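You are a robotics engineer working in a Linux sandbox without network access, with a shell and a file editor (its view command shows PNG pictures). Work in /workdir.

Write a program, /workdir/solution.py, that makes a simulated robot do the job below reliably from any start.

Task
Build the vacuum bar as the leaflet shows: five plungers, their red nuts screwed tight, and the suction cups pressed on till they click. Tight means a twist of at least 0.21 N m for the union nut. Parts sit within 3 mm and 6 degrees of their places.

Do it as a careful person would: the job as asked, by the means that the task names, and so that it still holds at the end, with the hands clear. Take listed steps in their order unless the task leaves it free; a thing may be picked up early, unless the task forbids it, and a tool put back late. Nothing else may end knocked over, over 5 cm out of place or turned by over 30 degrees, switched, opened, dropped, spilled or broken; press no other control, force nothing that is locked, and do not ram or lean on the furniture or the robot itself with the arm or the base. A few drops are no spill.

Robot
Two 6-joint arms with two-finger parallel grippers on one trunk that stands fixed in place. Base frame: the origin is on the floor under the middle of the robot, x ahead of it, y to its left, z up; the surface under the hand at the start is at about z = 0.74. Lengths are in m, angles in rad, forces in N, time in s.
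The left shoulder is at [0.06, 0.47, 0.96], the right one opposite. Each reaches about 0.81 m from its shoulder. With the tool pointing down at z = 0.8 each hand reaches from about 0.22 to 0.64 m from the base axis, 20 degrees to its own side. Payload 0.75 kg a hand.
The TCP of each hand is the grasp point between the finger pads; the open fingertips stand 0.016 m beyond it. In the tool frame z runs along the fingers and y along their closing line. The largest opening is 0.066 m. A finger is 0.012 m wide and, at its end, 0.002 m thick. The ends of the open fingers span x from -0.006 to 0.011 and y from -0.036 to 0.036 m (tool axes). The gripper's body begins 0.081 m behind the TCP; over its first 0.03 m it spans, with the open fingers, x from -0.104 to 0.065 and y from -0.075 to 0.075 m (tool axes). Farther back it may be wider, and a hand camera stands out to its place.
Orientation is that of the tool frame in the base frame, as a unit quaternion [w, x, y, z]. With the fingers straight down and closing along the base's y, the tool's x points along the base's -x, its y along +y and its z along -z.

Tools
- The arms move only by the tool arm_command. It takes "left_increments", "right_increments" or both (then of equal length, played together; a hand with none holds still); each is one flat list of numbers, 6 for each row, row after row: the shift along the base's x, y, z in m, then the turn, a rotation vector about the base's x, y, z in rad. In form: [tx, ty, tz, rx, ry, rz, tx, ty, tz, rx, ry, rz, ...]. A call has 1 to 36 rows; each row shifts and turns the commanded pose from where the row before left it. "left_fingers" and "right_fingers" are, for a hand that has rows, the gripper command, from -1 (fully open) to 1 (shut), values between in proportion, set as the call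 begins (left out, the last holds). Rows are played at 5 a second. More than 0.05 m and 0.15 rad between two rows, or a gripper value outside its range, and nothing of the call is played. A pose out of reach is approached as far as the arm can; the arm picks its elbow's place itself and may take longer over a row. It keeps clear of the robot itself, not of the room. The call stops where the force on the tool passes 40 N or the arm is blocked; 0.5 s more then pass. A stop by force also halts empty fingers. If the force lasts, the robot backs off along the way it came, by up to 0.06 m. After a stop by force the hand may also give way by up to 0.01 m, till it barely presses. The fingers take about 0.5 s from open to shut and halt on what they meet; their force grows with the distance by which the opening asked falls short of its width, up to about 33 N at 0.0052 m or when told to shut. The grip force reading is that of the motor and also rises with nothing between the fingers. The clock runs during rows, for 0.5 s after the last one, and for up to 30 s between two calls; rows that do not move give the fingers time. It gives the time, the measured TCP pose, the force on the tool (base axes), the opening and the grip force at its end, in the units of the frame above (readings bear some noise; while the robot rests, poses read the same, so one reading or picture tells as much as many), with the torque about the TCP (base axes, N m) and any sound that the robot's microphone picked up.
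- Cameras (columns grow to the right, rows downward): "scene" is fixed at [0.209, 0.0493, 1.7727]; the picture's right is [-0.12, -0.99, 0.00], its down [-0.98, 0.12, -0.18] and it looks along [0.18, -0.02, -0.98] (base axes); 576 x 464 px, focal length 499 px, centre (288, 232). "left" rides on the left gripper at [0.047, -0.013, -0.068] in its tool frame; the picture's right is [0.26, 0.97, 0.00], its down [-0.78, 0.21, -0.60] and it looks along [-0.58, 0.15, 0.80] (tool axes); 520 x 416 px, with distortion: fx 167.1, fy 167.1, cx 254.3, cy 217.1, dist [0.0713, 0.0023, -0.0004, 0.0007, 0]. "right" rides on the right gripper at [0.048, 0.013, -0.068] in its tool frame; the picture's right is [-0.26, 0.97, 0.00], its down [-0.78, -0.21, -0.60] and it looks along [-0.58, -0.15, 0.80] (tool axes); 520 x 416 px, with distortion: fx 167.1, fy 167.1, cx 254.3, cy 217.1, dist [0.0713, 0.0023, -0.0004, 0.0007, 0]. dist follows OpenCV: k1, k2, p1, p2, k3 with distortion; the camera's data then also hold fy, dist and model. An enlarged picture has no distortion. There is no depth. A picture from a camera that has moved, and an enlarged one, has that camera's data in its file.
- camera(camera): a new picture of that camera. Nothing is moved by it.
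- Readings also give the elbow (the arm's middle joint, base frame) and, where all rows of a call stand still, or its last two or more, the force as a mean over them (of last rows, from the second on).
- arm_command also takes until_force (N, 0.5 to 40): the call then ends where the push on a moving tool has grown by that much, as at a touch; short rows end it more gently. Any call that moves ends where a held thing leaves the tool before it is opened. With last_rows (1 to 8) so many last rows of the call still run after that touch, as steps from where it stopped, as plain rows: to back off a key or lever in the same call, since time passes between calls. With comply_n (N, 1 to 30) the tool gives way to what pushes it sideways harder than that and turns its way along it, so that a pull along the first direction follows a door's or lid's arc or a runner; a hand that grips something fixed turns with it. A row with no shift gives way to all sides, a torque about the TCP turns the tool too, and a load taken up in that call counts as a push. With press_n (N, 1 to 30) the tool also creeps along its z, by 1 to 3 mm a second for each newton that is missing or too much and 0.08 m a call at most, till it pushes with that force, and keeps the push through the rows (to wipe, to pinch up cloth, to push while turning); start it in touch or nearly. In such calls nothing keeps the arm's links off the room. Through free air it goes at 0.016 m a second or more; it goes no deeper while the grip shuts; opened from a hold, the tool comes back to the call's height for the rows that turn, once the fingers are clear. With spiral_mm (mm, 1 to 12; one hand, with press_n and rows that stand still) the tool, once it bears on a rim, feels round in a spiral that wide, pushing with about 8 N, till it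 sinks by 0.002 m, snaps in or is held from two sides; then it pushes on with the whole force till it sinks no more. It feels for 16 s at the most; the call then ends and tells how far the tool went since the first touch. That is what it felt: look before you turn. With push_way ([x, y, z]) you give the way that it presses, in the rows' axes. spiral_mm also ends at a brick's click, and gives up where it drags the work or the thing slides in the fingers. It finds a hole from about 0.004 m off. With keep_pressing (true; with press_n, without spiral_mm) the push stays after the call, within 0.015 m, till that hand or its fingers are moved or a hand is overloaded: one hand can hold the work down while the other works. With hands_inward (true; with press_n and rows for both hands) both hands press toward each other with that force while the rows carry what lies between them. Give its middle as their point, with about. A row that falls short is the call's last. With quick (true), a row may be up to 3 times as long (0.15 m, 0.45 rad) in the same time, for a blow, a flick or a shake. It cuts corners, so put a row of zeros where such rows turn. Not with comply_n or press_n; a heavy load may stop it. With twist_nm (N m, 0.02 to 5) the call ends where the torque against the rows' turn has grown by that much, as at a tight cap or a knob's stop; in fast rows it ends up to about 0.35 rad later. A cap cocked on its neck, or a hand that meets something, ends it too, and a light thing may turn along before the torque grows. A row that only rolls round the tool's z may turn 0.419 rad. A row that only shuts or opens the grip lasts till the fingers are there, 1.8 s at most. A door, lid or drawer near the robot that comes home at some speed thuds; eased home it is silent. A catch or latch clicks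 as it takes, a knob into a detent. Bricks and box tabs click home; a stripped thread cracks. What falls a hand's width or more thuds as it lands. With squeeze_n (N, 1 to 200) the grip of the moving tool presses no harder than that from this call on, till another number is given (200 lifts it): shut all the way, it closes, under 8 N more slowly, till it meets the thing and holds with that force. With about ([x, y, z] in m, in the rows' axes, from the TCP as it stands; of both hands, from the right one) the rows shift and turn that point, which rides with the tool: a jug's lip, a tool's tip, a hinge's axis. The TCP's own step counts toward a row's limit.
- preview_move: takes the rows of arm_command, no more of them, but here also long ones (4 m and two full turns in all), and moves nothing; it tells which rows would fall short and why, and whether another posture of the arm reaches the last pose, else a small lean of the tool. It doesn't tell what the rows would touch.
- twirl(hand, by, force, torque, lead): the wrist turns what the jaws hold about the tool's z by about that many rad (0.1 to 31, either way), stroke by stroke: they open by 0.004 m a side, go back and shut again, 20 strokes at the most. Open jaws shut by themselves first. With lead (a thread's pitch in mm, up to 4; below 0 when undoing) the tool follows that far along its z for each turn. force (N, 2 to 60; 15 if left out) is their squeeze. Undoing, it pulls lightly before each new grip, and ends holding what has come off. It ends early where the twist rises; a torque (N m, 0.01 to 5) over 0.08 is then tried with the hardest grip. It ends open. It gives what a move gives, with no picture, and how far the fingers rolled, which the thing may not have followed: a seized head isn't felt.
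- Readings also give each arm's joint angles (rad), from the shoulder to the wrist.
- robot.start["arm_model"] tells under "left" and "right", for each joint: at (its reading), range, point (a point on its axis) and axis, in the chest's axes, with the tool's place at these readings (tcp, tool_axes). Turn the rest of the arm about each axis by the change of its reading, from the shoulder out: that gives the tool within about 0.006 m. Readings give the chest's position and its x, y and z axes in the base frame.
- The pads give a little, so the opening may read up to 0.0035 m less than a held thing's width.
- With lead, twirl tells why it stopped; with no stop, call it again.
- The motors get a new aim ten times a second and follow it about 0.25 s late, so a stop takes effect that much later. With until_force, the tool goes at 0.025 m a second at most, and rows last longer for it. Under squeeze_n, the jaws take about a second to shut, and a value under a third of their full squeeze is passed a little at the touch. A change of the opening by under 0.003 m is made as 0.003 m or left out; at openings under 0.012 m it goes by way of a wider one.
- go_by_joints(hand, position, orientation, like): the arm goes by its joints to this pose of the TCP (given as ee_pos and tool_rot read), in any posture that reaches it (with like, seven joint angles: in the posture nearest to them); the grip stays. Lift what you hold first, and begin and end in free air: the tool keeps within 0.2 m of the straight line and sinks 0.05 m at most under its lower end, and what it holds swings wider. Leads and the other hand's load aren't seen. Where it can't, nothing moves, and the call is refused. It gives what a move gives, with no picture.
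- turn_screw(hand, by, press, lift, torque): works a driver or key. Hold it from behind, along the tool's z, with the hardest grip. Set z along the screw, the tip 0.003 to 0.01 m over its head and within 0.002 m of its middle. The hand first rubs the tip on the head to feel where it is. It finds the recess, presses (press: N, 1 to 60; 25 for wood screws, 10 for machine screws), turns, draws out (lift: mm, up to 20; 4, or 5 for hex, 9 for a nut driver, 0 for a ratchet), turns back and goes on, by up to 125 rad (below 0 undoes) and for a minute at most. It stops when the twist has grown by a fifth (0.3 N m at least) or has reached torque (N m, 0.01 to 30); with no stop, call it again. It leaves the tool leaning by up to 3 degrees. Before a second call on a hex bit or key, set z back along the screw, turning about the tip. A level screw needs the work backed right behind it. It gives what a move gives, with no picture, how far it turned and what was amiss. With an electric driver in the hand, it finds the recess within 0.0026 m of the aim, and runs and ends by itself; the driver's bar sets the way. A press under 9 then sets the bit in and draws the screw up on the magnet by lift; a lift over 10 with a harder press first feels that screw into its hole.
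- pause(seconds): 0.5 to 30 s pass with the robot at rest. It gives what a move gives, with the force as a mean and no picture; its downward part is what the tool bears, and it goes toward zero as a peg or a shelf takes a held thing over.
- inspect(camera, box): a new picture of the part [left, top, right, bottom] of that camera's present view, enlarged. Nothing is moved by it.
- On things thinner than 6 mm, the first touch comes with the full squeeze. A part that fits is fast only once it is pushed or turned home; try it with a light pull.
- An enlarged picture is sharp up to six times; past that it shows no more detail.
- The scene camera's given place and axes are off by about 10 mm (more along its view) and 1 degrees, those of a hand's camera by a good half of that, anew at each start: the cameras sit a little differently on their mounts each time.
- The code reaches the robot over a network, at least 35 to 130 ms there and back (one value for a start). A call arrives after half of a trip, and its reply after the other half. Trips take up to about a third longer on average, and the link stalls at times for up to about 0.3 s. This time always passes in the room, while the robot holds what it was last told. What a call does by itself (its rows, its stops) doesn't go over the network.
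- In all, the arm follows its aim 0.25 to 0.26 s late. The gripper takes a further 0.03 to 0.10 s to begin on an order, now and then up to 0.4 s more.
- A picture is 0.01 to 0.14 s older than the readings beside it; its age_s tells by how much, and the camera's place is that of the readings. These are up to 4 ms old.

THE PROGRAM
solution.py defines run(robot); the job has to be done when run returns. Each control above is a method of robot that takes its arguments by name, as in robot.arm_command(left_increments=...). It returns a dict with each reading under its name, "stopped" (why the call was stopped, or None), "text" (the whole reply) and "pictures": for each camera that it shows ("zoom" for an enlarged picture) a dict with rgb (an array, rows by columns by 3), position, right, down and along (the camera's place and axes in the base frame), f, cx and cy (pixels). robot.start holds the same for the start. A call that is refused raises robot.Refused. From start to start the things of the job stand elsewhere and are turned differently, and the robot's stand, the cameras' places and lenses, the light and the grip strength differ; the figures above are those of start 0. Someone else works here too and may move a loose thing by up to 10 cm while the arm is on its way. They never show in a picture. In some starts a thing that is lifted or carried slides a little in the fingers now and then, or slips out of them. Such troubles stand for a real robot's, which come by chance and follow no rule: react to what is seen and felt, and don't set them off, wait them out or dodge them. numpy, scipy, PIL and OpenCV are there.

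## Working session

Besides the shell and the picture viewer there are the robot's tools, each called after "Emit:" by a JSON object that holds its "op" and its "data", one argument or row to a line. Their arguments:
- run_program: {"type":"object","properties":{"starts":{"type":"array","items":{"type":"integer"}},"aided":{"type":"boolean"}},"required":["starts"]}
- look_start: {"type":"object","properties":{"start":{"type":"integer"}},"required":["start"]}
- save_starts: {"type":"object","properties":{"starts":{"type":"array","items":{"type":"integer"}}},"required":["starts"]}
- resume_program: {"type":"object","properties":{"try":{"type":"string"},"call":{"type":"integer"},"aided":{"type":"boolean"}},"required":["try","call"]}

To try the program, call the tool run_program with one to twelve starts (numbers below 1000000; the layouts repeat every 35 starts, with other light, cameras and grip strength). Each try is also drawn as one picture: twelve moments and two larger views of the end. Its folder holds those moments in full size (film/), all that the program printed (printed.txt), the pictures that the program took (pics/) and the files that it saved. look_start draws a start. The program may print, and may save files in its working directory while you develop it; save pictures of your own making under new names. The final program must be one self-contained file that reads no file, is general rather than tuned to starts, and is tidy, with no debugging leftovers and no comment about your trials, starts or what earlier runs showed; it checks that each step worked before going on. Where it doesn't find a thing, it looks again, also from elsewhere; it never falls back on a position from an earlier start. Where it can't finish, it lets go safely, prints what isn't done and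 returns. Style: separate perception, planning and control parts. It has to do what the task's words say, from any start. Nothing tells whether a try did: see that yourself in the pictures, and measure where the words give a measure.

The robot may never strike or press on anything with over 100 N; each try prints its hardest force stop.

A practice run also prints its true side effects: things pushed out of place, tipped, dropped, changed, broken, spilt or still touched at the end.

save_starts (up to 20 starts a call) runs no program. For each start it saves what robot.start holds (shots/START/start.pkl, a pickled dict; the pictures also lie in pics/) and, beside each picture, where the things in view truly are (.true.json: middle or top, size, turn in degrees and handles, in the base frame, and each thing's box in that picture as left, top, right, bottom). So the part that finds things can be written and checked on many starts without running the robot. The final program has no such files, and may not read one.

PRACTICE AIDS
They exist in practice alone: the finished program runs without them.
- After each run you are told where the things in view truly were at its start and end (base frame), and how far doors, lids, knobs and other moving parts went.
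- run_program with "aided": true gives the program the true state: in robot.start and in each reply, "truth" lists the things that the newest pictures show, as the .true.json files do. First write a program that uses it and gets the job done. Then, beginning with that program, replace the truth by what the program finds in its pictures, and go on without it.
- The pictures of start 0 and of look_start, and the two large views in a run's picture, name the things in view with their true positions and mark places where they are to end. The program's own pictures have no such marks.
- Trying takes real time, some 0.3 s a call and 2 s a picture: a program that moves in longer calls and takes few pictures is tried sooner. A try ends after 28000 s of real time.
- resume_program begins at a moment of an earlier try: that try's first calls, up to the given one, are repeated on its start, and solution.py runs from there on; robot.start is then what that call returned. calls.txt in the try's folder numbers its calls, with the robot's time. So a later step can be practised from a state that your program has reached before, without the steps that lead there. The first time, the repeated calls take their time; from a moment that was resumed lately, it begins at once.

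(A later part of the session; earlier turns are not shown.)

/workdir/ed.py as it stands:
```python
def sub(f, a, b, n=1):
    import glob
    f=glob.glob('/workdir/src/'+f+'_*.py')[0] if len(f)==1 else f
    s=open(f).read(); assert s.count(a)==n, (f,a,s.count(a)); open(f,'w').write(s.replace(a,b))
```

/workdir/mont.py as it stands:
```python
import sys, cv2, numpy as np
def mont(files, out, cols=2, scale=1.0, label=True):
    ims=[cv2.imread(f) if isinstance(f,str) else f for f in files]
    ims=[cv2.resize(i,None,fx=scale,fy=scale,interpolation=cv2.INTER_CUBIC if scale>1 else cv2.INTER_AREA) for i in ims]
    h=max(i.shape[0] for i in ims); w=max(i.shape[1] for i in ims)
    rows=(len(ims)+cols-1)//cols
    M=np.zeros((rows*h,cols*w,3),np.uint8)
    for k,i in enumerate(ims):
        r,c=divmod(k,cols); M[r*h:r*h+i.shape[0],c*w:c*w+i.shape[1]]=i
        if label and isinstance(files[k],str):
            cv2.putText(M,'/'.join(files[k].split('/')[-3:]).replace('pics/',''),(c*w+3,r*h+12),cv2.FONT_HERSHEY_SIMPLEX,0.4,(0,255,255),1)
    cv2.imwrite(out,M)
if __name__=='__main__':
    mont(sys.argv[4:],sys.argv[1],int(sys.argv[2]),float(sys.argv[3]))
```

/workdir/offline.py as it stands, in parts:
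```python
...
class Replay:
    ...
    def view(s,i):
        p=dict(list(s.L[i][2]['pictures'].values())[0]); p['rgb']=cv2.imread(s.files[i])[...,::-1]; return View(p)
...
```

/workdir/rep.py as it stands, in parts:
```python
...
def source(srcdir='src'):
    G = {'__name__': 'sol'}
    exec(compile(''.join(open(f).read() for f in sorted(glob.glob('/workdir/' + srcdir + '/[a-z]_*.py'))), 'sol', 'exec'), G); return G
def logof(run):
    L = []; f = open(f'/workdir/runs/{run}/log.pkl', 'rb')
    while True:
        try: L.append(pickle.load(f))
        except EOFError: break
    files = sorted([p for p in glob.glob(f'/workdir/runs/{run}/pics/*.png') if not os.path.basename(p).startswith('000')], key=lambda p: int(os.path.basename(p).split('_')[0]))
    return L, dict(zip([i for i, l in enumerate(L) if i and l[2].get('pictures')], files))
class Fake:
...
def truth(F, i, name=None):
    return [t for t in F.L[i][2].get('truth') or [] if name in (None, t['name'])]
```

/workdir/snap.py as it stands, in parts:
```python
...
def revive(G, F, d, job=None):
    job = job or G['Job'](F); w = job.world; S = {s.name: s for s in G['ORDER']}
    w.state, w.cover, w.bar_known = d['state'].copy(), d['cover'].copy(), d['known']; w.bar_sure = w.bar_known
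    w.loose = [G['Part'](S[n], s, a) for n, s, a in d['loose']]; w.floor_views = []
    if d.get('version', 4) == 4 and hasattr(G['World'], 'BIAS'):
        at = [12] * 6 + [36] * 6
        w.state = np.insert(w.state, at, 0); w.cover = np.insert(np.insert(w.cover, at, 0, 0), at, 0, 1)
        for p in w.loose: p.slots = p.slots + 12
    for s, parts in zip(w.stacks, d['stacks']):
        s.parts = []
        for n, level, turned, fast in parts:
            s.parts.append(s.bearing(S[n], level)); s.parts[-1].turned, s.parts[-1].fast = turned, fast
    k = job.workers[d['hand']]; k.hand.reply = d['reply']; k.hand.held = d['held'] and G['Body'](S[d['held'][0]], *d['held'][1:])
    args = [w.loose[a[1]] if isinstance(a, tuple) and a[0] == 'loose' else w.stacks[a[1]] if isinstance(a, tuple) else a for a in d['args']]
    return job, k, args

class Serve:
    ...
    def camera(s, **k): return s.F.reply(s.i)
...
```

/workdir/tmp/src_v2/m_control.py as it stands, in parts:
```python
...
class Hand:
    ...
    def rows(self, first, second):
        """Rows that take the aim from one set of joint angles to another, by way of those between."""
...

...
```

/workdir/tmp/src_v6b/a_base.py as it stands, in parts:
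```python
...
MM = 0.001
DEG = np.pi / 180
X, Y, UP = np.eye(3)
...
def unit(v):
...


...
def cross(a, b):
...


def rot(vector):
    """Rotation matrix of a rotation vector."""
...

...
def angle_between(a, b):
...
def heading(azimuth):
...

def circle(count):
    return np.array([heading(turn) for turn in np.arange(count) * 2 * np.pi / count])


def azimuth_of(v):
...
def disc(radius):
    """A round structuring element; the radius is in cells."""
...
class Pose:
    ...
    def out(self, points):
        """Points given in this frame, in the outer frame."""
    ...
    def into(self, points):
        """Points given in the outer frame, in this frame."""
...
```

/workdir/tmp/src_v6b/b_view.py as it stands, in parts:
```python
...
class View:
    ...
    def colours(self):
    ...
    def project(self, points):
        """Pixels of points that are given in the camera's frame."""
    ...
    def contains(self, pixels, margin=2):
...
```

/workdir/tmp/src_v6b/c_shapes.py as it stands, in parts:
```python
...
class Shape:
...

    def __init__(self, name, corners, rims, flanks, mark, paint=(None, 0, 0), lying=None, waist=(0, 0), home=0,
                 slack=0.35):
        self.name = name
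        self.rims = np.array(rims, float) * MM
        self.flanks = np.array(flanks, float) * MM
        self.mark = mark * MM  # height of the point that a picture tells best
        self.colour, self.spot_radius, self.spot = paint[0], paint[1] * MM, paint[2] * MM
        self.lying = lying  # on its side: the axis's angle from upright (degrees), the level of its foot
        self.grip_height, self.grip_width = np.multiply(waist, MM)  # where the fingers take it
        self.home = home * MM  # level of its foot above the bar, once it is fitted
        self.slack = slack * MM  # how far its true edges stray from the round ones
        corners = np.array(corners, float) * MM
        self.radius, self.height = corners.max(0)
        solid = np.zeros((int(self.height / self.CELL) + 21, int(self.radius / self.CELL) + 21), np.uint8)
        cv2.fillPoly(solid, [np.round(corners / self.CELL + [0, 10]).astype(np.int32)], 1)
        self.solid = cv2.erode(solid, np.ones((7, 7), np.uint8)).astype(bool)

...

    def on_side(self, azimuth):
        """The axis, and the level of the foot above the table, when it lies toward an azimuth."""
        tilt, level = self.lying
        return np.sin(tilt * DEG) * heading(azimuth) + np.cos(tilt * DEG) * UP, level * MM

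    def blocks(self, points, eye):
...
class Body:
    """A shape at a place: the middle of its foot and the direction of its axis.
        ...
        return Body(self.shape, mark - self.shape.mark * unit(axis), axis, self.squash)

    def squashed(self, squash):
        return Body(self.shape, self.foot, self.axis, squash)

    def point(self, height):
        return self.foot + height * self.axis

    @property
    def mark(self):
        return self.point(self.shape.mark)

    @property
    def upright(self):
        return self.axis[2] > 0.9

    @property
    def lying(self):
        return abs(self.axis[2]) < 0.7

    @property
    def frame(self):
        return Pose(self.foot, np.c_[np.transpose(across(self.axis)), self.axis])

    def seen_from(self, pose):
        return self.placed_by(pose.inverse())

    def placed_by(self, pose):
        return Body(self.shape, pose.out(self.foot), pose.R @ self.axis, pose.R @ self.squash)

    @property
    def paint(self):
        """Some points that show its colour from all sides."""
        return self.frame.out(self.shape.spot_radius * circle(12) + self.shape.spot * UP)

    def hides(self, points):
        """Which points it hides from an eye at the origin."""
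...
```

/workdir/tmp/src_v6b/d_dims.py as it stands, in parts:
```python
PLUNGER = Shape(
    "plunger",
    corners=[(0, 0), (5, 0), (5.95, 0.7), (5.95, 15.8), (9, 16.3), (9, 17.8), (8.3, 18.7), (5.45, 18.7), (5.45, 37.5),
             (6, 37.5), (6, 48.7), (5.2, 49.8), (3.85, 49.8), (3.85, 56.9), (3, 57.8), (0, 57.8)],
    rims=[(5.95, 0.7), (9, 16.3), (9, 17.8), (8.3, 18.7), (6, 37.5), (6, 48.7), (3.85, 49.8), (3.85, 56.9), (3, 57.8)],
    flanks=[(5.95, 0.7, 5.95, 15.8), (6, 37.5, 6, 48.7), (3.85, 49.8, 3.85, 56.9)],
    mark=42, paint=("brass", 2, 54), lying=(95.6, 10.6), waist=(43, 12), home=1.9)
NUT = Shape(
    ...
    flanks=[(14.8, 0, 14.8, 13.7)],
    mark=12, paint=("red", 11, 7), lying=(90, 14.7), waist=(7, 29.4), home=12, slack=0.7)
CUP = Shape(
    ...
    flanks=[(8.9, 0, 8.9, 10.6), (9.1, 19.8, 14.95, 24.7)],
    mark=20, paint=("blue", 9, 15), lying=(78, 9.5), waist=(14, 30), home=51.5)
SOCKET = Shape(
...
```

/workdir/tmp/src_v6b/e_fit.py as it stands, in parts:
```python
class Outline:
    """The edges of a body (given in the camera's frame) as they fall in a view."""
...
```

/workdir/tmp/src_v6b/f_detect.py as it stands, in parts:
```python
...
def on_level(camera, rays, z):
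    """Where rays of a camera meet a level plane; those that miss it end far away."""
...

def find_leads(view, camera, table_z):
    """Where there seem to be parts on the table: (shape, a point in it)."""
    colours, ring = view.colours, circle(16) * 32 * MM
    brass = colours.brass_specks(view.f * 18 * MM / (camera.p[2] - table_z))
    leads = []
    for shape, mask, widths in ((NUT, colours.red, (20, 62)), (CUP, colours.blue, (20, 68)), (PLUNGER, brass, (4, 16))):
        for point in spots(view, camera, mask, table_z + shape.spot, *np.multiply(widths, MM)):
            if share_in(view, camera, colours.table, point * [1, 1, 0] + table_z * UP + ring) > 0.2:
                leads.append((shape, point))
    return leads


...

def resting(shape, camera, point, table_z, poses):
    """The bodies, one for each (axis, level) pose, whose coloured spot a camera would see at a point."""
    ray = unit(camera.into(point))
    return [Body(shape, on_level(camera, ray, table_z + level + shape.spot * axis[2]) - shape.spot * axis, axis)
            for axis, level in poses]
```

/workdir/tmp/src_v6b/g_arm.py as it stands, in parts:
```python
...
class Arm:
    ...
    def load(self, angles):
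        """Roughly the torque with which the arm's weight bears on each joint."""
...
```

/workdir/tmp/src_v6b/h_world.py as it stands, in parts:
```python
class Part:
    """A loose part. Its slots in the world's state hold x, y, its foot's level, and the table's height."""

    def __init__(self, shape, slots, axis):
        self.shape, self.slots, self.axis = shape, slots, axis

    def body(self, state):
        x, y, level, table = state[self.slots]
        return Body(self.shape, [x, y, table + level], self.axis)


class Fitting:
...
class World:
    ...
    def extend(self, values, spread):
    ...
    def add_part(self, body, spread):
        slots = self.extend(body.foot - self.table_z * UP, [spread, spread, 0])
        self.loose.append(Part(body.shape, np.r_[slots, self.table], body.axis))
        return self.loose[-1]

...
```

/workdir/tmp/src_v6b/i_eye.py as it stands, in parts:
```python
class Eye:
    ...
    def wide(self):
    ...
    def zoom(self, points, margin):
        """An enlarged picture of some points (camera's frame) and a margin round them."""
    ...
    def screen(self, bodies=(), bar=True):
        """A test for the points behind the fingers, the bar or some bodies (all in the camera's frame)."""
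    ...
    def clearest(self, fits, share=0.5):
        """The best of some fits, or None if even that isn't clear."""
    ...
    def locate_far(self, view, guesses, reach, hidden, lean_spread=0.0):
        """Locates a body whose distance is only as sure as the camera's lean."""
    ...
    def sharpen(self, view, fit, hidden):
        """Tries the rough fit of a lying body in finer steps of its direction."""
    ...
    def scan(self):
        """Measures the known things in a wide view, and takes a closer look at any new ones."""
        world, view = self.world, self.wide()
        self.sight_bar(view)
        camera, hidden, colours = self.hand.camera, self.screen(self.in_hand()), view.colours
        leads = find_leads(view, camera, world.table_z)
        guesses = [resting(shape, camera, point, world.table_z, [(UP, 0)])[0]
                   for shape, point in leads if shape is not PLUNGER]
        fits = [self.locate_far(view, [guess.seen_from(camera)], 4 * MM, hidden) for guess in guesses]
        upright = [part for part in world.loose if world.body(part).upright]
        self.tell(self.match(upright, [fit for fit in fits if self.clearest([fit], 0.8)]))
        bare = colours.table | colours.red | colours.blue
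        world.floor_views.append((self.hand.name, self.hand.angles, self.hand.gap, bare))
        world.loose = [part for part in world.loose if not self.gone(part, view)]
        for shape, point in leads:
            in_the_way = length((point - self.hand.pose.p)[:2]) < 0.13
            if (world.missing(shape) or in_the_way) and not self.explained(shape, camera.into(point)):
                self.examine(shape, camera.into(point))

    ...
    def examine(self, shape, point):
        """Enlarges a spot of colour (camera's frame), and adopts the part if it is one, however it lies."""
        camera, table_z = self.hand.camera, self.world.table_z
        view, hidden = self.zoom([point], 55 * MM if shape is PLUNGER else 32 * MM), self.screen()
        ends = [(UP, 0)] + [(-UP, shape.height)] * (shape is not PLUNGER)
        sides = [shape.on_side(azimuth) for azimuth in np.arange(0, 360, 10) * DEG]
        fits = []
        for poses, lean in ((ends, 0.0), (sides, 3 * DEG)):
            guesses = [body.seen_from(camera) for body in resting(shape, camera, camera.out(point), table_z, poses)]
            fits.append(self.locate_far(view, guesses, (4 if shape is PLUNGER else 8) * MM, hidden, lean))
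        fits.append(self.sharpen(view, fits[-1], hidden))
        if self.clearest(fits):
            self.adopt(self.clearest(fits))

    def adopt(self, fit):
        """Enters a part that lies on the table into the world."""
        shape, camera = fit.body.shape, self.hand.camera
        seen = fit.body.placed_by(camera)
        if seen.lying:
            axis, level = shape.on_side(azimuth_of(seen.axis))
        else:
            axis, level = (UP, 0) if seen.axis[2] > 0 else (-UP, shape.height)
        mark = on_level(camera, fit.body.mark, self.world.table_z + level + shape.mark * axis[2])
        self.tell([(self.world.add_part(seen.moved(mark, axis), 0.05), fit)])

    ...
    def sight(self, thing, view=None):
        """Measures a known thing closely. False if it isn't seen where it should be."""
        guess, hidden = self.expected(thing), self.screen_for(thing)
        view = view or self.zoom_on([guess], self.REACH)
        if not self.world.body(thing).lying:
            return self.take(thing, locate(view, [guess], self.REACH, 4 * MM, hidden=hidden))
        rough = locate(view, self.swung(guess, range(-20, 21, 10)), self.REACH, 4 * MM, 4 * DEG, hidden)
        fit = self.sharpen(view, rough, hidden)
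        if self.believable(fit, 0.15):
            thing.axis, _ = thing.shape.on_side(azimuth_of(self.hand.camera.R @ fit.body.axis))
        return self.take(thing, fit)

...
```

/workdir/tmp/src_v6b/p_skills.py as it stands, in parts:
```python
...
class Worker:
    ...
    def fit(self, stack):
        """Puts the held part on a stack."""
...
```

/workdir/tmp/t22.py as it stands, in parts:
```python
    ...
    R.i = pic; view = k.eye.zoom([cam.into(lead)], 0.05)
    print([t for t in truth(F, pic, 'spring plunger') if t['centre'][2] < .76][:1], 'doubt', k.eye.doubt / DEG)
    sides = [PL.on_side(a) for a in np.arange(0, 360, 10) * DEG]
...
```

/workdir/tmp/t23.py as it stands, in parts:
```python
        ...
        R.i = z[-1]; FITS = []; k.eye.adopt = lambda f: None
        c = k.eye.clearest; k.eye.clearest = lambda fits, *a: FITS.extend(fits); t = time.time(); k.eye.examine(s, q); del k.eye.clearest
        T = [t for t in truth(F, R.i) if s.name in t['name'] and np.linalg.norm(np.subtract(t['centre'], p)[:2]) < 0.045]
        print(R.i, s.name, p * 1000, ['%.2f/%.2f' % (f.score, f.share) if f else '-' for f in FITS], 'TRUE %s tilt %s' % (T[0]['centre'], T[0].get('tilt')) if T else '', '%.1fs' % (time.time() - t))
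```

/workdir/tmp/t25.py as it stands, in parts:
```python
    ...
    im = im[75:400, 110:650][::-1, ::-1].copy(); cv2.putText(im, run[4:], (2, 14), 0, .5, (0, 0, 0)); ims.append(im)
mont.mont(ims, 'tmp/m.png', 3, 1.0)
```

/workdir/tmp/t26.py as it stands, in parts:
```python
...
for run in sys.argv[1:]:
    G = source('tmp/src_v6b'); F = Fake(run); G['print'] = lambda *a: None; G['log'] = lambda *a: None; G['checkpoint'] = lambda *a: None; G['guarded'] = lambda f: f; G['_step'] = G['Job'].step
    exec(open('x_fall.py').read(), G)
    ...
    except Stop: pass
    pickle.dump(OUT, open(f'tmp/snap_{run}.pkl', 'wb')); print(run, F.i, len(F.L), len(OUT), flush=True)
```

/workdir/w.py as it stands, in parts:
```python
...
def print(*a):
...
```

```bash
cd /workdir && grep -n "DROPPING plunger" runs/021_start{85,71,79,87}/out.txt | cut -c1-110; cat > tmp/t27.py <<'EOF'
from rep import *
from snap import *
import mont
G = source('tmp/src_v6b'); ims = []
for run, P in (('85', [0.501, 0.072, 0.748]), ('71', [0.377, 0.077, 0.757]), ('79', [0.515, 0.387, 0.759]), ('87', [0.311, 0.25, 0.754])):
    run = '021_start' + run; P = np.array(P); F = Fake(run); rows = []
    for d in pickle.load(open(f'tmp/snap_{run}.pkl', 'rb')):
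        if d['kind'] != 'scan' or not any(np.linalg.norm(t['centre'] - P) < .004 for i in range(d['pic'], d['pic'] + 3) for t in truth(F, i, 'spring plunger')): continue
        R = Serve(F); job, k, _ = revive(G, R, d); R.i = d['pic']; view = k.eye.wide(); cam = k.hand.camera
        c = cam.into(P); px = view.project(c)
        if c[2] < 0.02 or not view.contains(px, 10) or np.linalg.norm(c) > 0.4: continue
        leads = [(s.name, p) for s, p in G['find_leads'](view, cam, job.world.table_z) if np.linalg.norm(np.cross(G['unit'](c), cam.into(p))) < 0.04]
        r = 0.055 * view.f / c[2]; s = 100 / r; M = np.array([[-s, 0, 100 + s * px[0]], [0, -s, 100 + s * px[1]]])
        im = cv2.warpAffine(view.rgb[..., ::-1].copy(), M, (200, 200), flags=cv2.INTER_CUBIC)
        cv2.putText(im, '%s %d %s d%.2f %s' % (run[-2:], d['pic'], d['hand'][0], np.linalg.norm(c), ''.join(n[0] for n, _ in leads)), (2, 12), 0, .45, (0, 255, 255), 1); rows.append((np.linalg.norm(c), im))
    rows.sort(key=lambda r: r[0]); ims += ([r[1] for r in rows] + [np.zeros((200, 200, 3), np.uint8)] * 7)[:7]
mont.mont(ims, 'tmp/m.png', 7, 1.0)
EOF
./py tmp/t27.py
```

```text
runs/021_start85/out.txt:55:[69] DROPPING plunger [543.4 90.2 852.5]
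runs/021_start85/out.txt:79:[95] DROPPING plunger [371.1 2.8 825.0]
runs/021_start85/out.txt:104:[122] DROPPING plunger [322.4 166.9 850.6]
runs/021_start85/out.txt:129:[140] DROPPING plunger [300.5 257.4 852.1]
runs/021_start85/out.txt:154:[163] DROPPING plunger [654.4 159.2 874.4]
runs/021_start71/out.txt:56:[74] DROPPING plunger [501.2 152.2 849.5]
runs/021_start71/out.txt:81:[97] DROPPING plunger [437.7 142.9 822.2]
runs/021_start71/out.txt:106:[119] DROPPING plunger [359.7 269.1 854.2]
runs/021_start71/out.txt:131:[142] DROPPING plunger [365.7 74.8 850.7]
runs/021_start71/out.txt:156:[169] DROPPING plunger [267.4 125.0 853.5]
runs/021_start79/out.txt:90:[133] DROPPING plunger [624.9 388.2 846.4]
runs/021_start79/out.txt:115:[151] DROPPING plunger [534.2 416.5 851.4]
runs/021_start79/out.txt:139:[176] DROPPING plunger [395.7 285.1 877.4]
runs/021_start79/out.txt:165:[204] DROPPING plunger [364.0 -33.2 820.6]
runs/021_start79/out.txt:191:[229] DROPPING plunger [384.4 454.4 851.7]
runs/021_start87/out.txt:60:[80] DROPPING plunger [608.8 80.5 845.3]
runs/021_start87/out.txt:86:[103] DROPPING plunger [563.5 -50.2 820.1]
runs/021_start87/out.txt:112:[125] DROPPING plunger [413.8 142.4 851.5]
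runs/021_start87/out.txt:138:[149] DROPPING plunger [276.2 -28.9 850.4]
runs/021_start87/out.txt:164:[173] DROPPING plunger [304.9 271.4 879.4]
```

View /workdir/tmp/m.png

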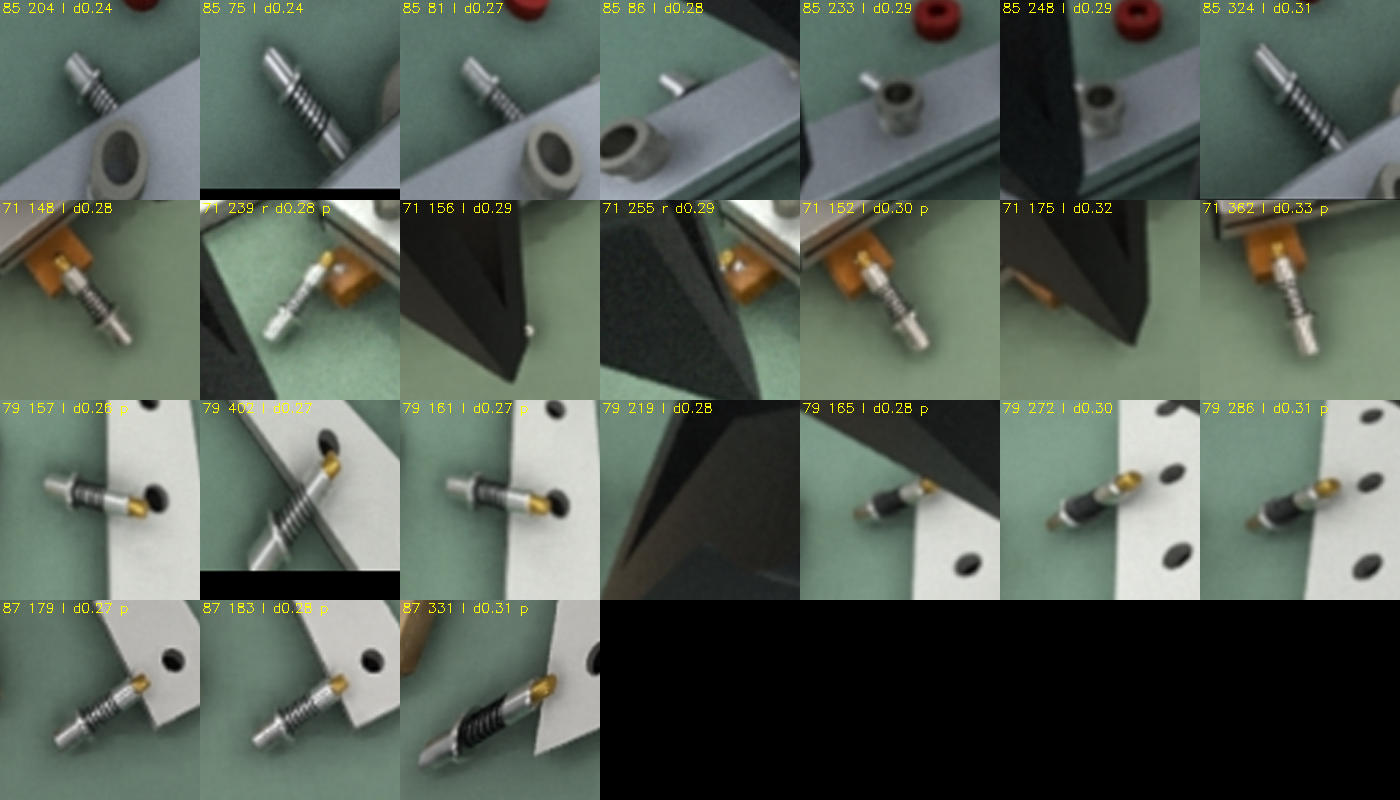

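```bash
cd /workdir && cat > tmp/t28.py <<'EOF'
from rep import *
import collections
C = collections.defaultdict(set)
for run in [r for r in os.listdir('runs') if r[:3] in ('020', '021')]:
    L, _ = logof(run)
    for n, k, r in L:
        for t in r.get('truth') or []:
            if 'cup' in t['name'] and 30 < t.get('tilt', 0) < 150 and t['centre'][2] < .76: C[t['name']].add((t['tilt'], t['centre'][2]))
print(dict(C))
EOF
./py tmp/t28.py; cat > tmp/e31.py <<'EOF'
from ed import sub
# ---- geometry and shapes
sub('a', '''def circle(count):''', '''def leaning(tilt, azimuth):
    return np.sin(tilt) * heading(azimuth) + np.cos(tilt) * UP


def circle(count):''')
sub('c', '''paint=(None, 0, 0), lying=None, waist=(0, 0), home=0,
                 slack=0.35):''', '''paint=(None, 0, 0), tilts=(), waist=(0, 0), home=0,
                 slack=0.35):''')
sub('c', '''        self.lying = lying  # on its side: the axis's angle from upright (degrees), the level of its foot
''', '''        self.tilts = np.multiply(tilts, DEG)  # at which it can rest on a table: upright, on its side, upside down
''')
sub('c', '''        corners = np.array(corners, float) * MM
        self.radius, self.height = corners.max(0)
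''', '''        self.corners = np.array(corners, float) * MM
        self.radius, self.height = self.corners.max(0)
''')
sub('c', '''np.round(corners / self.CELL + [0, 10])''', '''np.round(self.corners / self.CELL + [0, 10])''')
sub('c', '''    def on_side(self, azimuth):
        """The axis, and the level of the foot above the table, when it lies toward an azimuth."""
        tilt, level = self.lying
        return np.sin(tilt * DEG) * heading(azimuth) + np.cos(tilt * DEG) * UP, level * MM
''', '''    @property
    def ends(self):
        """The ways that its axis can point when it stands on a table."""
        return [leaning(tilt, 0) for tilt in self.tilts[::2]]

    def sides(self, count):
        """Some ways that its axis can point when it lies on a table."""
        return [leaning(self.tilts[1], azimuth) for azimuth in np.arange(count) * 2 * np.pi / count]

    def settled(self, axis):
        """How its axis truly points on a table, given roughly how. At an odd tilt, it is propped on something."""
        tilt = angle_between(axis, UP)
        nearest = self.tilts[np.abs(self.tilts - tilt).argmin()]
        return leaning(nearest, azimuth_of(axis)) if abs(nearest - tilt) < 11 * DEG or abs(axis[2]) > 0.8 else axis

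    def level(self, axis, height=0.0):
        """How far a point of its axis is above a table that it touches."""
        up = np.asarray(axis)[..., 2:]
        radii, heights = self.corners.T
        return np.max(radii * np.sqrt(np.maximum(1 - up ** 2, 0)) + (height - heights) * up, -1)
''')
sub('d', 'lying=(95.6, 10.6)', 'tilts=(0, 95.6)'); sub('d', 'lying=(90, 14.7)', 'tilts=(0, 90, 180)'); sub('d', 'lying=(78, 9.5)', 'tilts=(0, 78, 180)')
sub('f', '''def resting(shape, camera, point, table_z, poses):
    """The bodies, one for each (axis, level) pose, whose coloured spot a camera would see at a point."""
    ray = unit(camera.into(point))
    return [Body(shape, on_level(camera, ray, table_z + level + shape.spot * axis[2]) - shape.spot * axis, axis)
            for axis, level in poses]
''', '''def resting(shape, camera, ray, table_z, axes):
    """The bodies (camera's frame) on the table, one for each axis, whose coloured spot lies on a ray."""
    points = [on_level(camera, unit(ray), table_z + shape.level(axis, shape.spot)) for axis in axes]
    return [Body(shape, point - shape.spot * axis, axis).seen_from(camera) for point, axis in zip(points, axes)]
''')
# ---- world
sub('h', '''    """A loose part. Its slots in the world's state hold x, y, its foot's level, and the table's height."""''',
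 '''    """A loose part. Its slots in the world's state hold the x and y of its mark, and the table's height."""''')
sub('h', '''        self.shape, self.slots, self.axis = shape, slots, axis

    def body(self, state):
        x, y, level, table = state[self.slots]
        return Body(self.shape, [x, y, table + level], self.axis)
''', '''        self.shape, self.slots, self.axis = shape, slots, axis
        self.snags = []  # bodies for whatever the fingers have met on their way to it

    def body(self, state):
        mark = state[self.slots] + self.shape.level(self.axis, self.shape.mark) * UP
        return Body(self.shape, mark - self.shape.mark * self.axis, self.axis)
''')
sub('h', '''        slots = self.extend(body.foot - self.table_z * UP, [spread, spread, 0])
        self.loose.append(Part(body.shape, np.r_[slots, self.table], body.axis))
''', '''        slots = self.extend(body.mark[:2], [spread, spread])
        self.loose.append(Part(body.shape, np.r_[slots, self.table], body.shape.settled(body.axis)))
''')
# ---- eye
sub('i', '''        guesses = [resting(shape, camera, point, world.table_z, [(UP, 0)])[0]
                   for shape, point in leads if shape is not PLUNGER]
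        fits = [self.locate_far(view, [guess.seen_from(camera)], 4 * MM, hidden) for guess in guesses]
''', '''        fits = [self.locate_far(view, resting(shape, camera, camera.into(point), world.table_z, [UP]), 4 * MM, hidden)
                for shape, point in leads if shape is not PLUNGER]
''')
sub('i', '''        bare = colours.table | colours.red | colours.blue
''', '''        bare = cv2.erode(np.uint8(colours.table | colours.red | colours.blue), disc(2)) > 0
''')
sub('i', '''        ends = [(UP, 0)] + [(-UP, shape.height)] * (shape is not PLUNGER)
        sides = [shape.on_side(azimuth) for azimuth in np.arange(0, 360, 10) * DEG]
        fits = []
        for poses, lean in ((ends, 0.0), (sides, 3 * DEG)):
            guesses = [body.seen_from(camera) for body in resting(shape, camera, camera.out(point), table_z, poses)]
            fits.append(self.locate_far(view, guesses, (4 if shape is PLUNGER else 8) * MM, hidden, lean))
        fits.append(self.sharpen(view, fits[-1], hidden))
        if self.clearest(fits):
''', '''
        def best(axes, lean):
            guesses = resting(shape, camera, point, table_z, axes)
            return self.locate_far(view, guesses, (4 if shape is PLUNGER else 8) * MM, hidden, lean)

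        rough = best(shape.sides(36), 3 * DEG)
        fits = [best(shape.ends, 0.0), rough, self.sharpen(view, rough, hidden)]
        if shape is PLUNGER and rough and not self.clearest(fits):
            dips = np.outer(np.arange(-45, 46, 10) * DEG, unit(cross(point, rough.body.axis)))
            propped = best([camera.R @ rot(dip) @ rough.body.axis for dip in dips], 4 * DEG)
            fits.append(self.sharpen(view, propped, hidden))
        if self.clearest(fits):
''')
sub('i', '''        if seen.lying:
            axis, level = shape.on_side(azimuth_of(seen.axis))
        else:
            axis, level = (UP, 0) if seen.axis[2] > 0 else (-UP, shape.height)
        mark = on_level(camera, fit.body.mark, self.world.table_z + level + shape.mark * axis[2])
''', '''        axis = shape.settled(seen.axis)
        mark = on_level(camera, fit.body.mark, self.world.table_z + shape.level(axis, shape.mark))
''')
sub('i', '''            thing.axis, _ = thing.shape.on_side(azimuth_of(self.hand.camera.R @ fit.body.axis))
''', '''            thing.axis = thing.shape.settled(self.hand.camera.R @ fit.body.axis)
''')
EOF
./py tmp/e31.py
cat > tmp/e32.py <<'EOF'
import re
s = open('snap.py').read()
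s = s.replace('''    for s, parts in zip(w.stacks, d['stacks']):''', '''    convert(G, w)
    for s, parts in zip(w.stacks, d['stacks']):''')
s += '''
def convert(G, w):
    if not hasattr(G['Shape'], 'settled'): return
    for p in w.loose:
        p.snags = getattr(p, 'snags', [])
        if len(p.slots) == 4: w.state[p.slots[:2]] += p.shape.mark * p.axis[:2]; p.slots = p.slots[[0, 1, 3]]
'''
open('snap.py', 'w').write(s)
EOF
./py tmp/e32.py; sed -i "s/print(R.i, s.name, p \* 1000, \[/print(R.i, s.name, p * 1000, ['%.0f' % np.degrees(np.arccos((cam.R @ f.body.axis)[2])) for f in FITS[-1:] if f], [/; s/k.eye.clearest = lambda fits, \*a: FITS.extend(fits)/k.eye.clearest = lambda fits, *a: (FITS.__setitem__(slice(None), fits), c(fits, *a))[1]/" tmp/t23.py; for a in "71 145 409" "79 155 300" "87 175 371"; do set -- $a; ./py tmp/t23.py 021_start$1 $2 $3 > tmp/o_$1.txt; grep TRUE tmp/o_$1.txt | grep plunger | head -12; grep -v TRUE tmp/o_$1.txt | grep -o "'0\.[3-9][0-9]/\(1\.00\|0\.[5-9][0-9]\)'" | sort | tail -3 | tr '\n' ' '; echo; done
```

```text
{'suction cup': {(81, 0.013), (81, 0.753), (136, 0.759), (40, 0.021)}}
154 plunger [382.   81.6 794.4] ['127'] ['0.17/1.00', '0.22/0.46', '0.31/0.46', '0.36/0.49'] TRUE [0.377, 0.077, 0.757] tilt 65 0.8s
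179 plunger [284.4 171.8 794.2] ['95'] ['0.11/1.00', '0.41/1.00', '0.41/1.00', '0.52/1.00'] TRUE [0.281, 0.147, 0.748] tilt 96 0.8s
183 plunger [376.7 106.3 794.1] ['103'] ['0.03/0.68', '0.43/0.11', '0.55/0.10', '0.55/0.10'] TRUE [0.377, 0.077, 0.757] tilt 65 0.7s
243 plunger [376.7  43.5 794.4] ['91'] ['0.12/1.00', '0.36/0.46', '0.37/0.46', '0.28/0.48'] TRUE [0.377, 0.077, 0.757] tilt 65 0.7s
334 plunger [378.6  35.5 794.5] ['74'] ['0.13/0.84', '0.34/0.17', '0.33/0.17', '0.35/0.18'] TRUE [0.377, 0.077, 0.757] tilt 65 0.7s
364 plunger [379.4  79.1 794.4] ['131'] ['0.19/1.00', '0.27/0.46', '0.33/0.47', '0.38/0.43'] TRUE [0.377, 0.077, 0.757] tilt 65 0.8s
384 plunger [393.   60.5 794.5] ['109'] ['0.20/1.00', '0.30/0.28', '0.34/0.31', '0.37/0.33'] TRUE [0.377, 0.077, 0.757] tilt 65 0.7s
384 plunger [376.7  39.5 794.5] ['76'] ['0.12/1.00', '0.29/0.47', '0.28/0.47', '0.32/0.50'] TRUE [0.377, 0.077, 0.757] tilt 65 0.8s
'0.35/0.73' '0.36/1.00' '0.38/0.66' 
158 plunger [510.5 373.  793.3] ['60'] ['0.16/1.00', '0.27/1.00', '0.28/1.00', '0.58/1.00'] TRUE [0.515, 0.387, 0.759] tilt 60 0.8s
162 plunger [507.4 371.7 793.3] ['60'] ['0.17/1.00', '0.30/1.00', '0.29/1.00', '0.55/1.00'] TRUE [0.515, 0.387, 0.759] tilt 60 0.8s
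170 plunger [487.  388.4 793.3] ['95'] ['0.13/1.00', '0.29/0.45', '0.31/0.45', '0.30/0.45'] TRUE [0.515, 0.387, 0.759] tilt 60 0.7s
185 plunger [496.9 361.6 793.1] ['136'] ['0.10/1.00', '0.27/0.46', '0.28/0.41', '0.34/0.38'] TRUE [0.515, 0.387, 0.759] tilt 60 0.7s
186 plunger [490.8 392.5 793.1] ['92'] ['0.14/1.00', '0.25/0.89', '0.25/0.89', '0.26/0.89'] TRUE [0.515, 0.387, 0.759] tilt 60 0.7s
188 plunger [328.1 269.6 793.1] ['96'] ['0.21/1.00', '0.40/1.00', '0.49/1.00'] TRUE [0.345, 0.271, 0.748] tilt 96 0.4s
212 plunger [405.3 -72.7 792.8] ['96'] ['0.19/1.00', '0.40/1.00', '0.51/1.00'] TRUE [0.398, -0.063, 0.748] tilt 96 0.4s
221 plunger [419.1 435.3 792.8] ['118'] ['0.03/0.61', '0.03/0.27', '0.09/0.40', '0.13/0.36'] TRUE [0.383, 0.452, 0.769] tilt 0 0.7s
290 plunger [483.8 382.4 792.6] ['100'] ['0.08/1.00', '0.27/1.00', '0.26/1.00', '0.27/1.00'] TRUE [0.515, 0.387, 0.759] tilt 60 0.8s
293 plunger [496.1 359.5 792.5] ['124'] ['0.09/1.00', '0.16/1.00', '0.16/1.00', '0.22/1.00'] TRUE [0.515, 0.387, 0.759] tilt 60 0.8s
'0.34/1.00' 
181 plunger [302.4 235.2 793.9] ['73'] ['0.27/1.00', '0.38/1.00', '0.35/1.00', '0.63/1.00'] TRUE [0.311, 0.25, 0.754] tilt 72 0.8s
185 plunger [302.1 235.6 793.9] ['73'] ['0.22/1.00', '0.37/1.00', '0.37/1.00', '0.63/1.00'] TRUE [0.311, 0.25, 0.754] tilt 72 0.8s
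307 plunger [617.6  69.  793.6] ['86'] ['0.14/1.00', '0.35/0.62', '0.36/0.62', '0.35/0.40'] TRUE [0.623, 0.027, 0.748] tilt 96 0.7s
332 plunger [303.4 218.  793.6] ['72'] ['0.10/1.00', '0.27/1.00', '0.29/1.00', '0.64/1.00'] TRUE [0.311, 0.25, 0.754] tilt 72 0.8s
'0.33/0.65' '0.33/1.00' '0.34/0.61' 
```

```bash
cd /workdir && cat > tmp/e33.py <<'EOF'
from ed import sub
sub('d', 'tilts=(0, 78, 180)', 'tilts=(0, 80.5, 180)')
sub('i', '''            guesses = resting(shape, camera, point, table_z, axes)
            return self.locate_far(view, guesses, (4 if shape is PLUNGER else 8) * MM, hidden, lean)
''', '''            guesses = [guess for guess in resting(shape, camera, point, table_z, axes)
                       if Outline(view, guess, hidden).share > (0.55 if shape is PLUNGER else 0.35)]
            return self.locate_far(view, guesses, reach, hidden, lean) if guesses else None
''')
sub('i', '''        camera, table_z = self.hand.camera, self.world.table_z
        view, hidden = self.zoom([point], 55 * MM if shape is PLUNGER else 32 * MM), self.screen()
''', '''        camera, table_z = self.hand.camera, self.world.table_z
        margin, reach = (55 * MM, 4 * MM) if shape is PLUNGER else (32 * MM, 8 * MM)
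        view, hidden = self.zoom([point], margin), self.screen()
''')
EOF
./py tmp/e33.py; for a in "71 145 409" "79 155 300" "87 175 371"; do set -- $a; ./py tmp/t23.py 021_start$1 $2 $3 > tmp/o_$1.txt; grep TRUE tmp/o_$1.txt | grep plunger | head -12 | cut -c1-150; grep -v TRUE tmp/o_$1.txt | grep -o "'0\.[3-9][0-9]/\(1\.00\|0\.[5-9][0-9]\)'" | sort | tail -3 | tr '\n' ' '; echo; done; ./py tmp/t23.py 020_start40 780 880 | grep cup
```

```text
154 plunger [382.   81.6 794.4] ['131'] ['0.17/1.00', '0.17/1.00', '0.18/1.00', '0.21/1.00'] TRUE [0.377, 0.077, 0.757] tilt 65 0.8s
179 plunger [284.4 171.8 794.2] ['95'] ['0.11/1.00', '0.41/1.00', '0.41/1.00', '0.52/1.00'] TRUE [0.281, 0.147, 0.748] tilt 96 0.9s
183 plunger [376.7 106.3 794.1] ['132'] ['0.03/0.68', '0.09/0.89', '0.09/0.89', '0.12/0.84'] TRUE [0.377, 0.077, 0.757] tilt 65 0.8s
243 plunger [376.7  43.5 794.4] ['112'] ['0.12/1.00', '0.26/0.96', '0.28/1.00', '0.28/1.00'] TRUE [0.377, 0.077, 0.757] tilt 65 0.9s
334 plunger [378.6  35.5 794.5] ['64'] ['0.13/0.84', '0.24/0.62', '0.27/0.48', '0.27/0.96'] TRUE [0.377, 0.077, 0.757] tilt 65 0.8s
364 plunger [379.4  79.1 794.4] ['60'] ['0.19/1.00', '0.20/0.60', '0.21/0.60', '0.22/0.70'] TRUE [0.377, 0.077, 0.757] tilt 65 0.9s
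384 plunger [393.   60.5 794.5] ['58'] ['0.20/1.00', '0.27/0.99', '0.27/0.99', '0.41/1.00'] TRUE [0.377, 0.077, 0.757] tilt 65 0.9s
384 plunger [376.7  39.5 794.5] ['49'] ['0.12/1.00', '0.21/0.65', '0.23/0.61', '0.27/1.00'] TRUE [0.377, 0.077, 0.757] tilt 65 0.9s
'0.34/1.00' '0.35/0.73' '0.36/1.00' 
158 plunger [510.5 373.  793.3] ['60'] ['0.16/1.00', '0.27/1.00', '0.28/1.00', '0.58/1.00'] TRUE [0.515, 0.387, 0.759] tilt 60 0.9s
162 plunger [507.4 371.7 793.3] ['60'] ['0.17/1.00', '0.30/1.00', '0.29/1.00', '0.55/1.00'] TRUE [0.515, 0.387, 0.759] tilt 60 0.9s
170 plunger [487.  388.4 793.3] ['112'] ['0.13/1.00', '0.28/0.59', '0.30/0.50', '0.31/0.63'] TRUE [0.515, 0.387, 0.759] tilt 60 0.9s
185 plunger [496.9 361.6 793.1] ['134'] ['0.10/1.00', '0.19/0.62', '0.22/0.59', '0.22/0.95'] TRUE [0.515, 0.387, 0.759] tilt 60 0.8s
186 plunger [490.8 392.5 793.1] ['92'] ['0.14/1.00', '0.25/0.89', '0.25/0.89', '0.26/0.89'] TRUE [0.515, 0.387, 0.759] tilt 60 0.9s
188 plunger [328.1 269.6 793.1] ['96'] ['0.21/1.00', '0.40/1.00', '0.49/1.00'] TRUE [0.345, 0.271, 0.748] tilt 96 0.6s
212 plunger [405.3 -72.7 792.8] ['96'] ['0.19/1.00', '0.40/1.00', '0.51/1.00'] TRUE [0.398, -0.063, 0.748] tilt 96 0.6s
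221 plunger [419.1 435.3 792.8] ['53'] ['0.03/0.61', '0.09/0.77', '0.09/0.78', '0.08/0.70'] TRUE [0.383, 0.452, 0.769] tilt 0 1.0s
290 plunger [483.8 382.4 792.6] ['100'] ['0.08/1.00', '0.27/1.00', '0.26/1.00', '0.27/1.00'] TRUE [0.515, 0.387, 0.759] tilt 60 0.9s
293 plunger [496.1 359.5 792.5] ['124'] ['0.09/1.00', '0.16/1.00', '0.16/1.00', '0.22/1.00'] TRUE [0.515, 0.387, 0.759] tilt 60 0.9s
'0.34/1.00' 
181 plunger [302.4 235.2 793.9] ['73'] ['0.27/1.00', '0.38/1.00', '0.35/1.00', '0.63/1.00'] TRUE [0.311, 0.25, 0.754] tilt 72 0.9s
185 plunger [302.1 235.6 793.9] ['73'] ['0.22/1.00', '0.37/1.00', '0.37/1.00', '0.63/1.00'] TRUE [0.311, 0.25, 0.754] tilt 72 1.0s
307 plunger [617.6  69.  793.6] ['97'] ['0.14/1.00', '0.35/0.62', '0.36/0.62', '0.36/0.60'] TRUE [0.623, 0.027, 0.748] tilt 96 0.7s
332 plunger [303.4 218.  793.6] ['72'] ['0.10/1.00', '0.27/1.00', '0.29/1.00', '0.64/1.00'] TRUE [0.311, 0.25, 0.754] tilt 72 0.9s
'0.32/0.88' '0.33/0.51' '0.33/1.00' 
792 cup [531.  -31.3 754.8] ['81'] ['0.59/0.69', '0.12/0.79', '0.13/0.79'] TRUE [0.529, -0.034, 0.752] tilt 0 0.8s
795 cup [531.8 -30.3 754.9] ['82'] ['0.61/0.70', '0.11/0.80', '0.12/0.83'] TRUE [0.529, -0.034, 0.752] tilt 0 0.8s
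816 cup [531.8 -26.1 755. ] ['71'] ['0.62/0.66', '0.17/0.87', '0.20/0.86'] TRUE [0.529, -0.034, 0.752] tilt 0 0.7s
824 cup [529.6 -19.1 755. ] ['79'] ['0.60/1.00', '0.29/0.97', '0.29/0.97'] TRUE [0.529, -0.034, 0.752] tilt 0 0.5s
844 cup [533.4 -30.3 754.9] ['85'] ['0.74/0.61', '0.24/0.66', '0.45/0.64'] TRUE [0.529, -0.034, 0.752] tilt 0 0.7s
866 cup [541.2 -34.9 754.7] ['77'] ['0.16/0.49', '0.24/0.83', '0.25/0.82'] TRUE [0.529, -0.034, 0.752] tilt 0 0.6s
870 cup [528.1 -23.8 754.7] ['84'] ['0.60/1.00', '0.20/1.00', '0.21/1.00'] TRUE [0.529, -0.034, 0.752] tilt 0 0.8s
```

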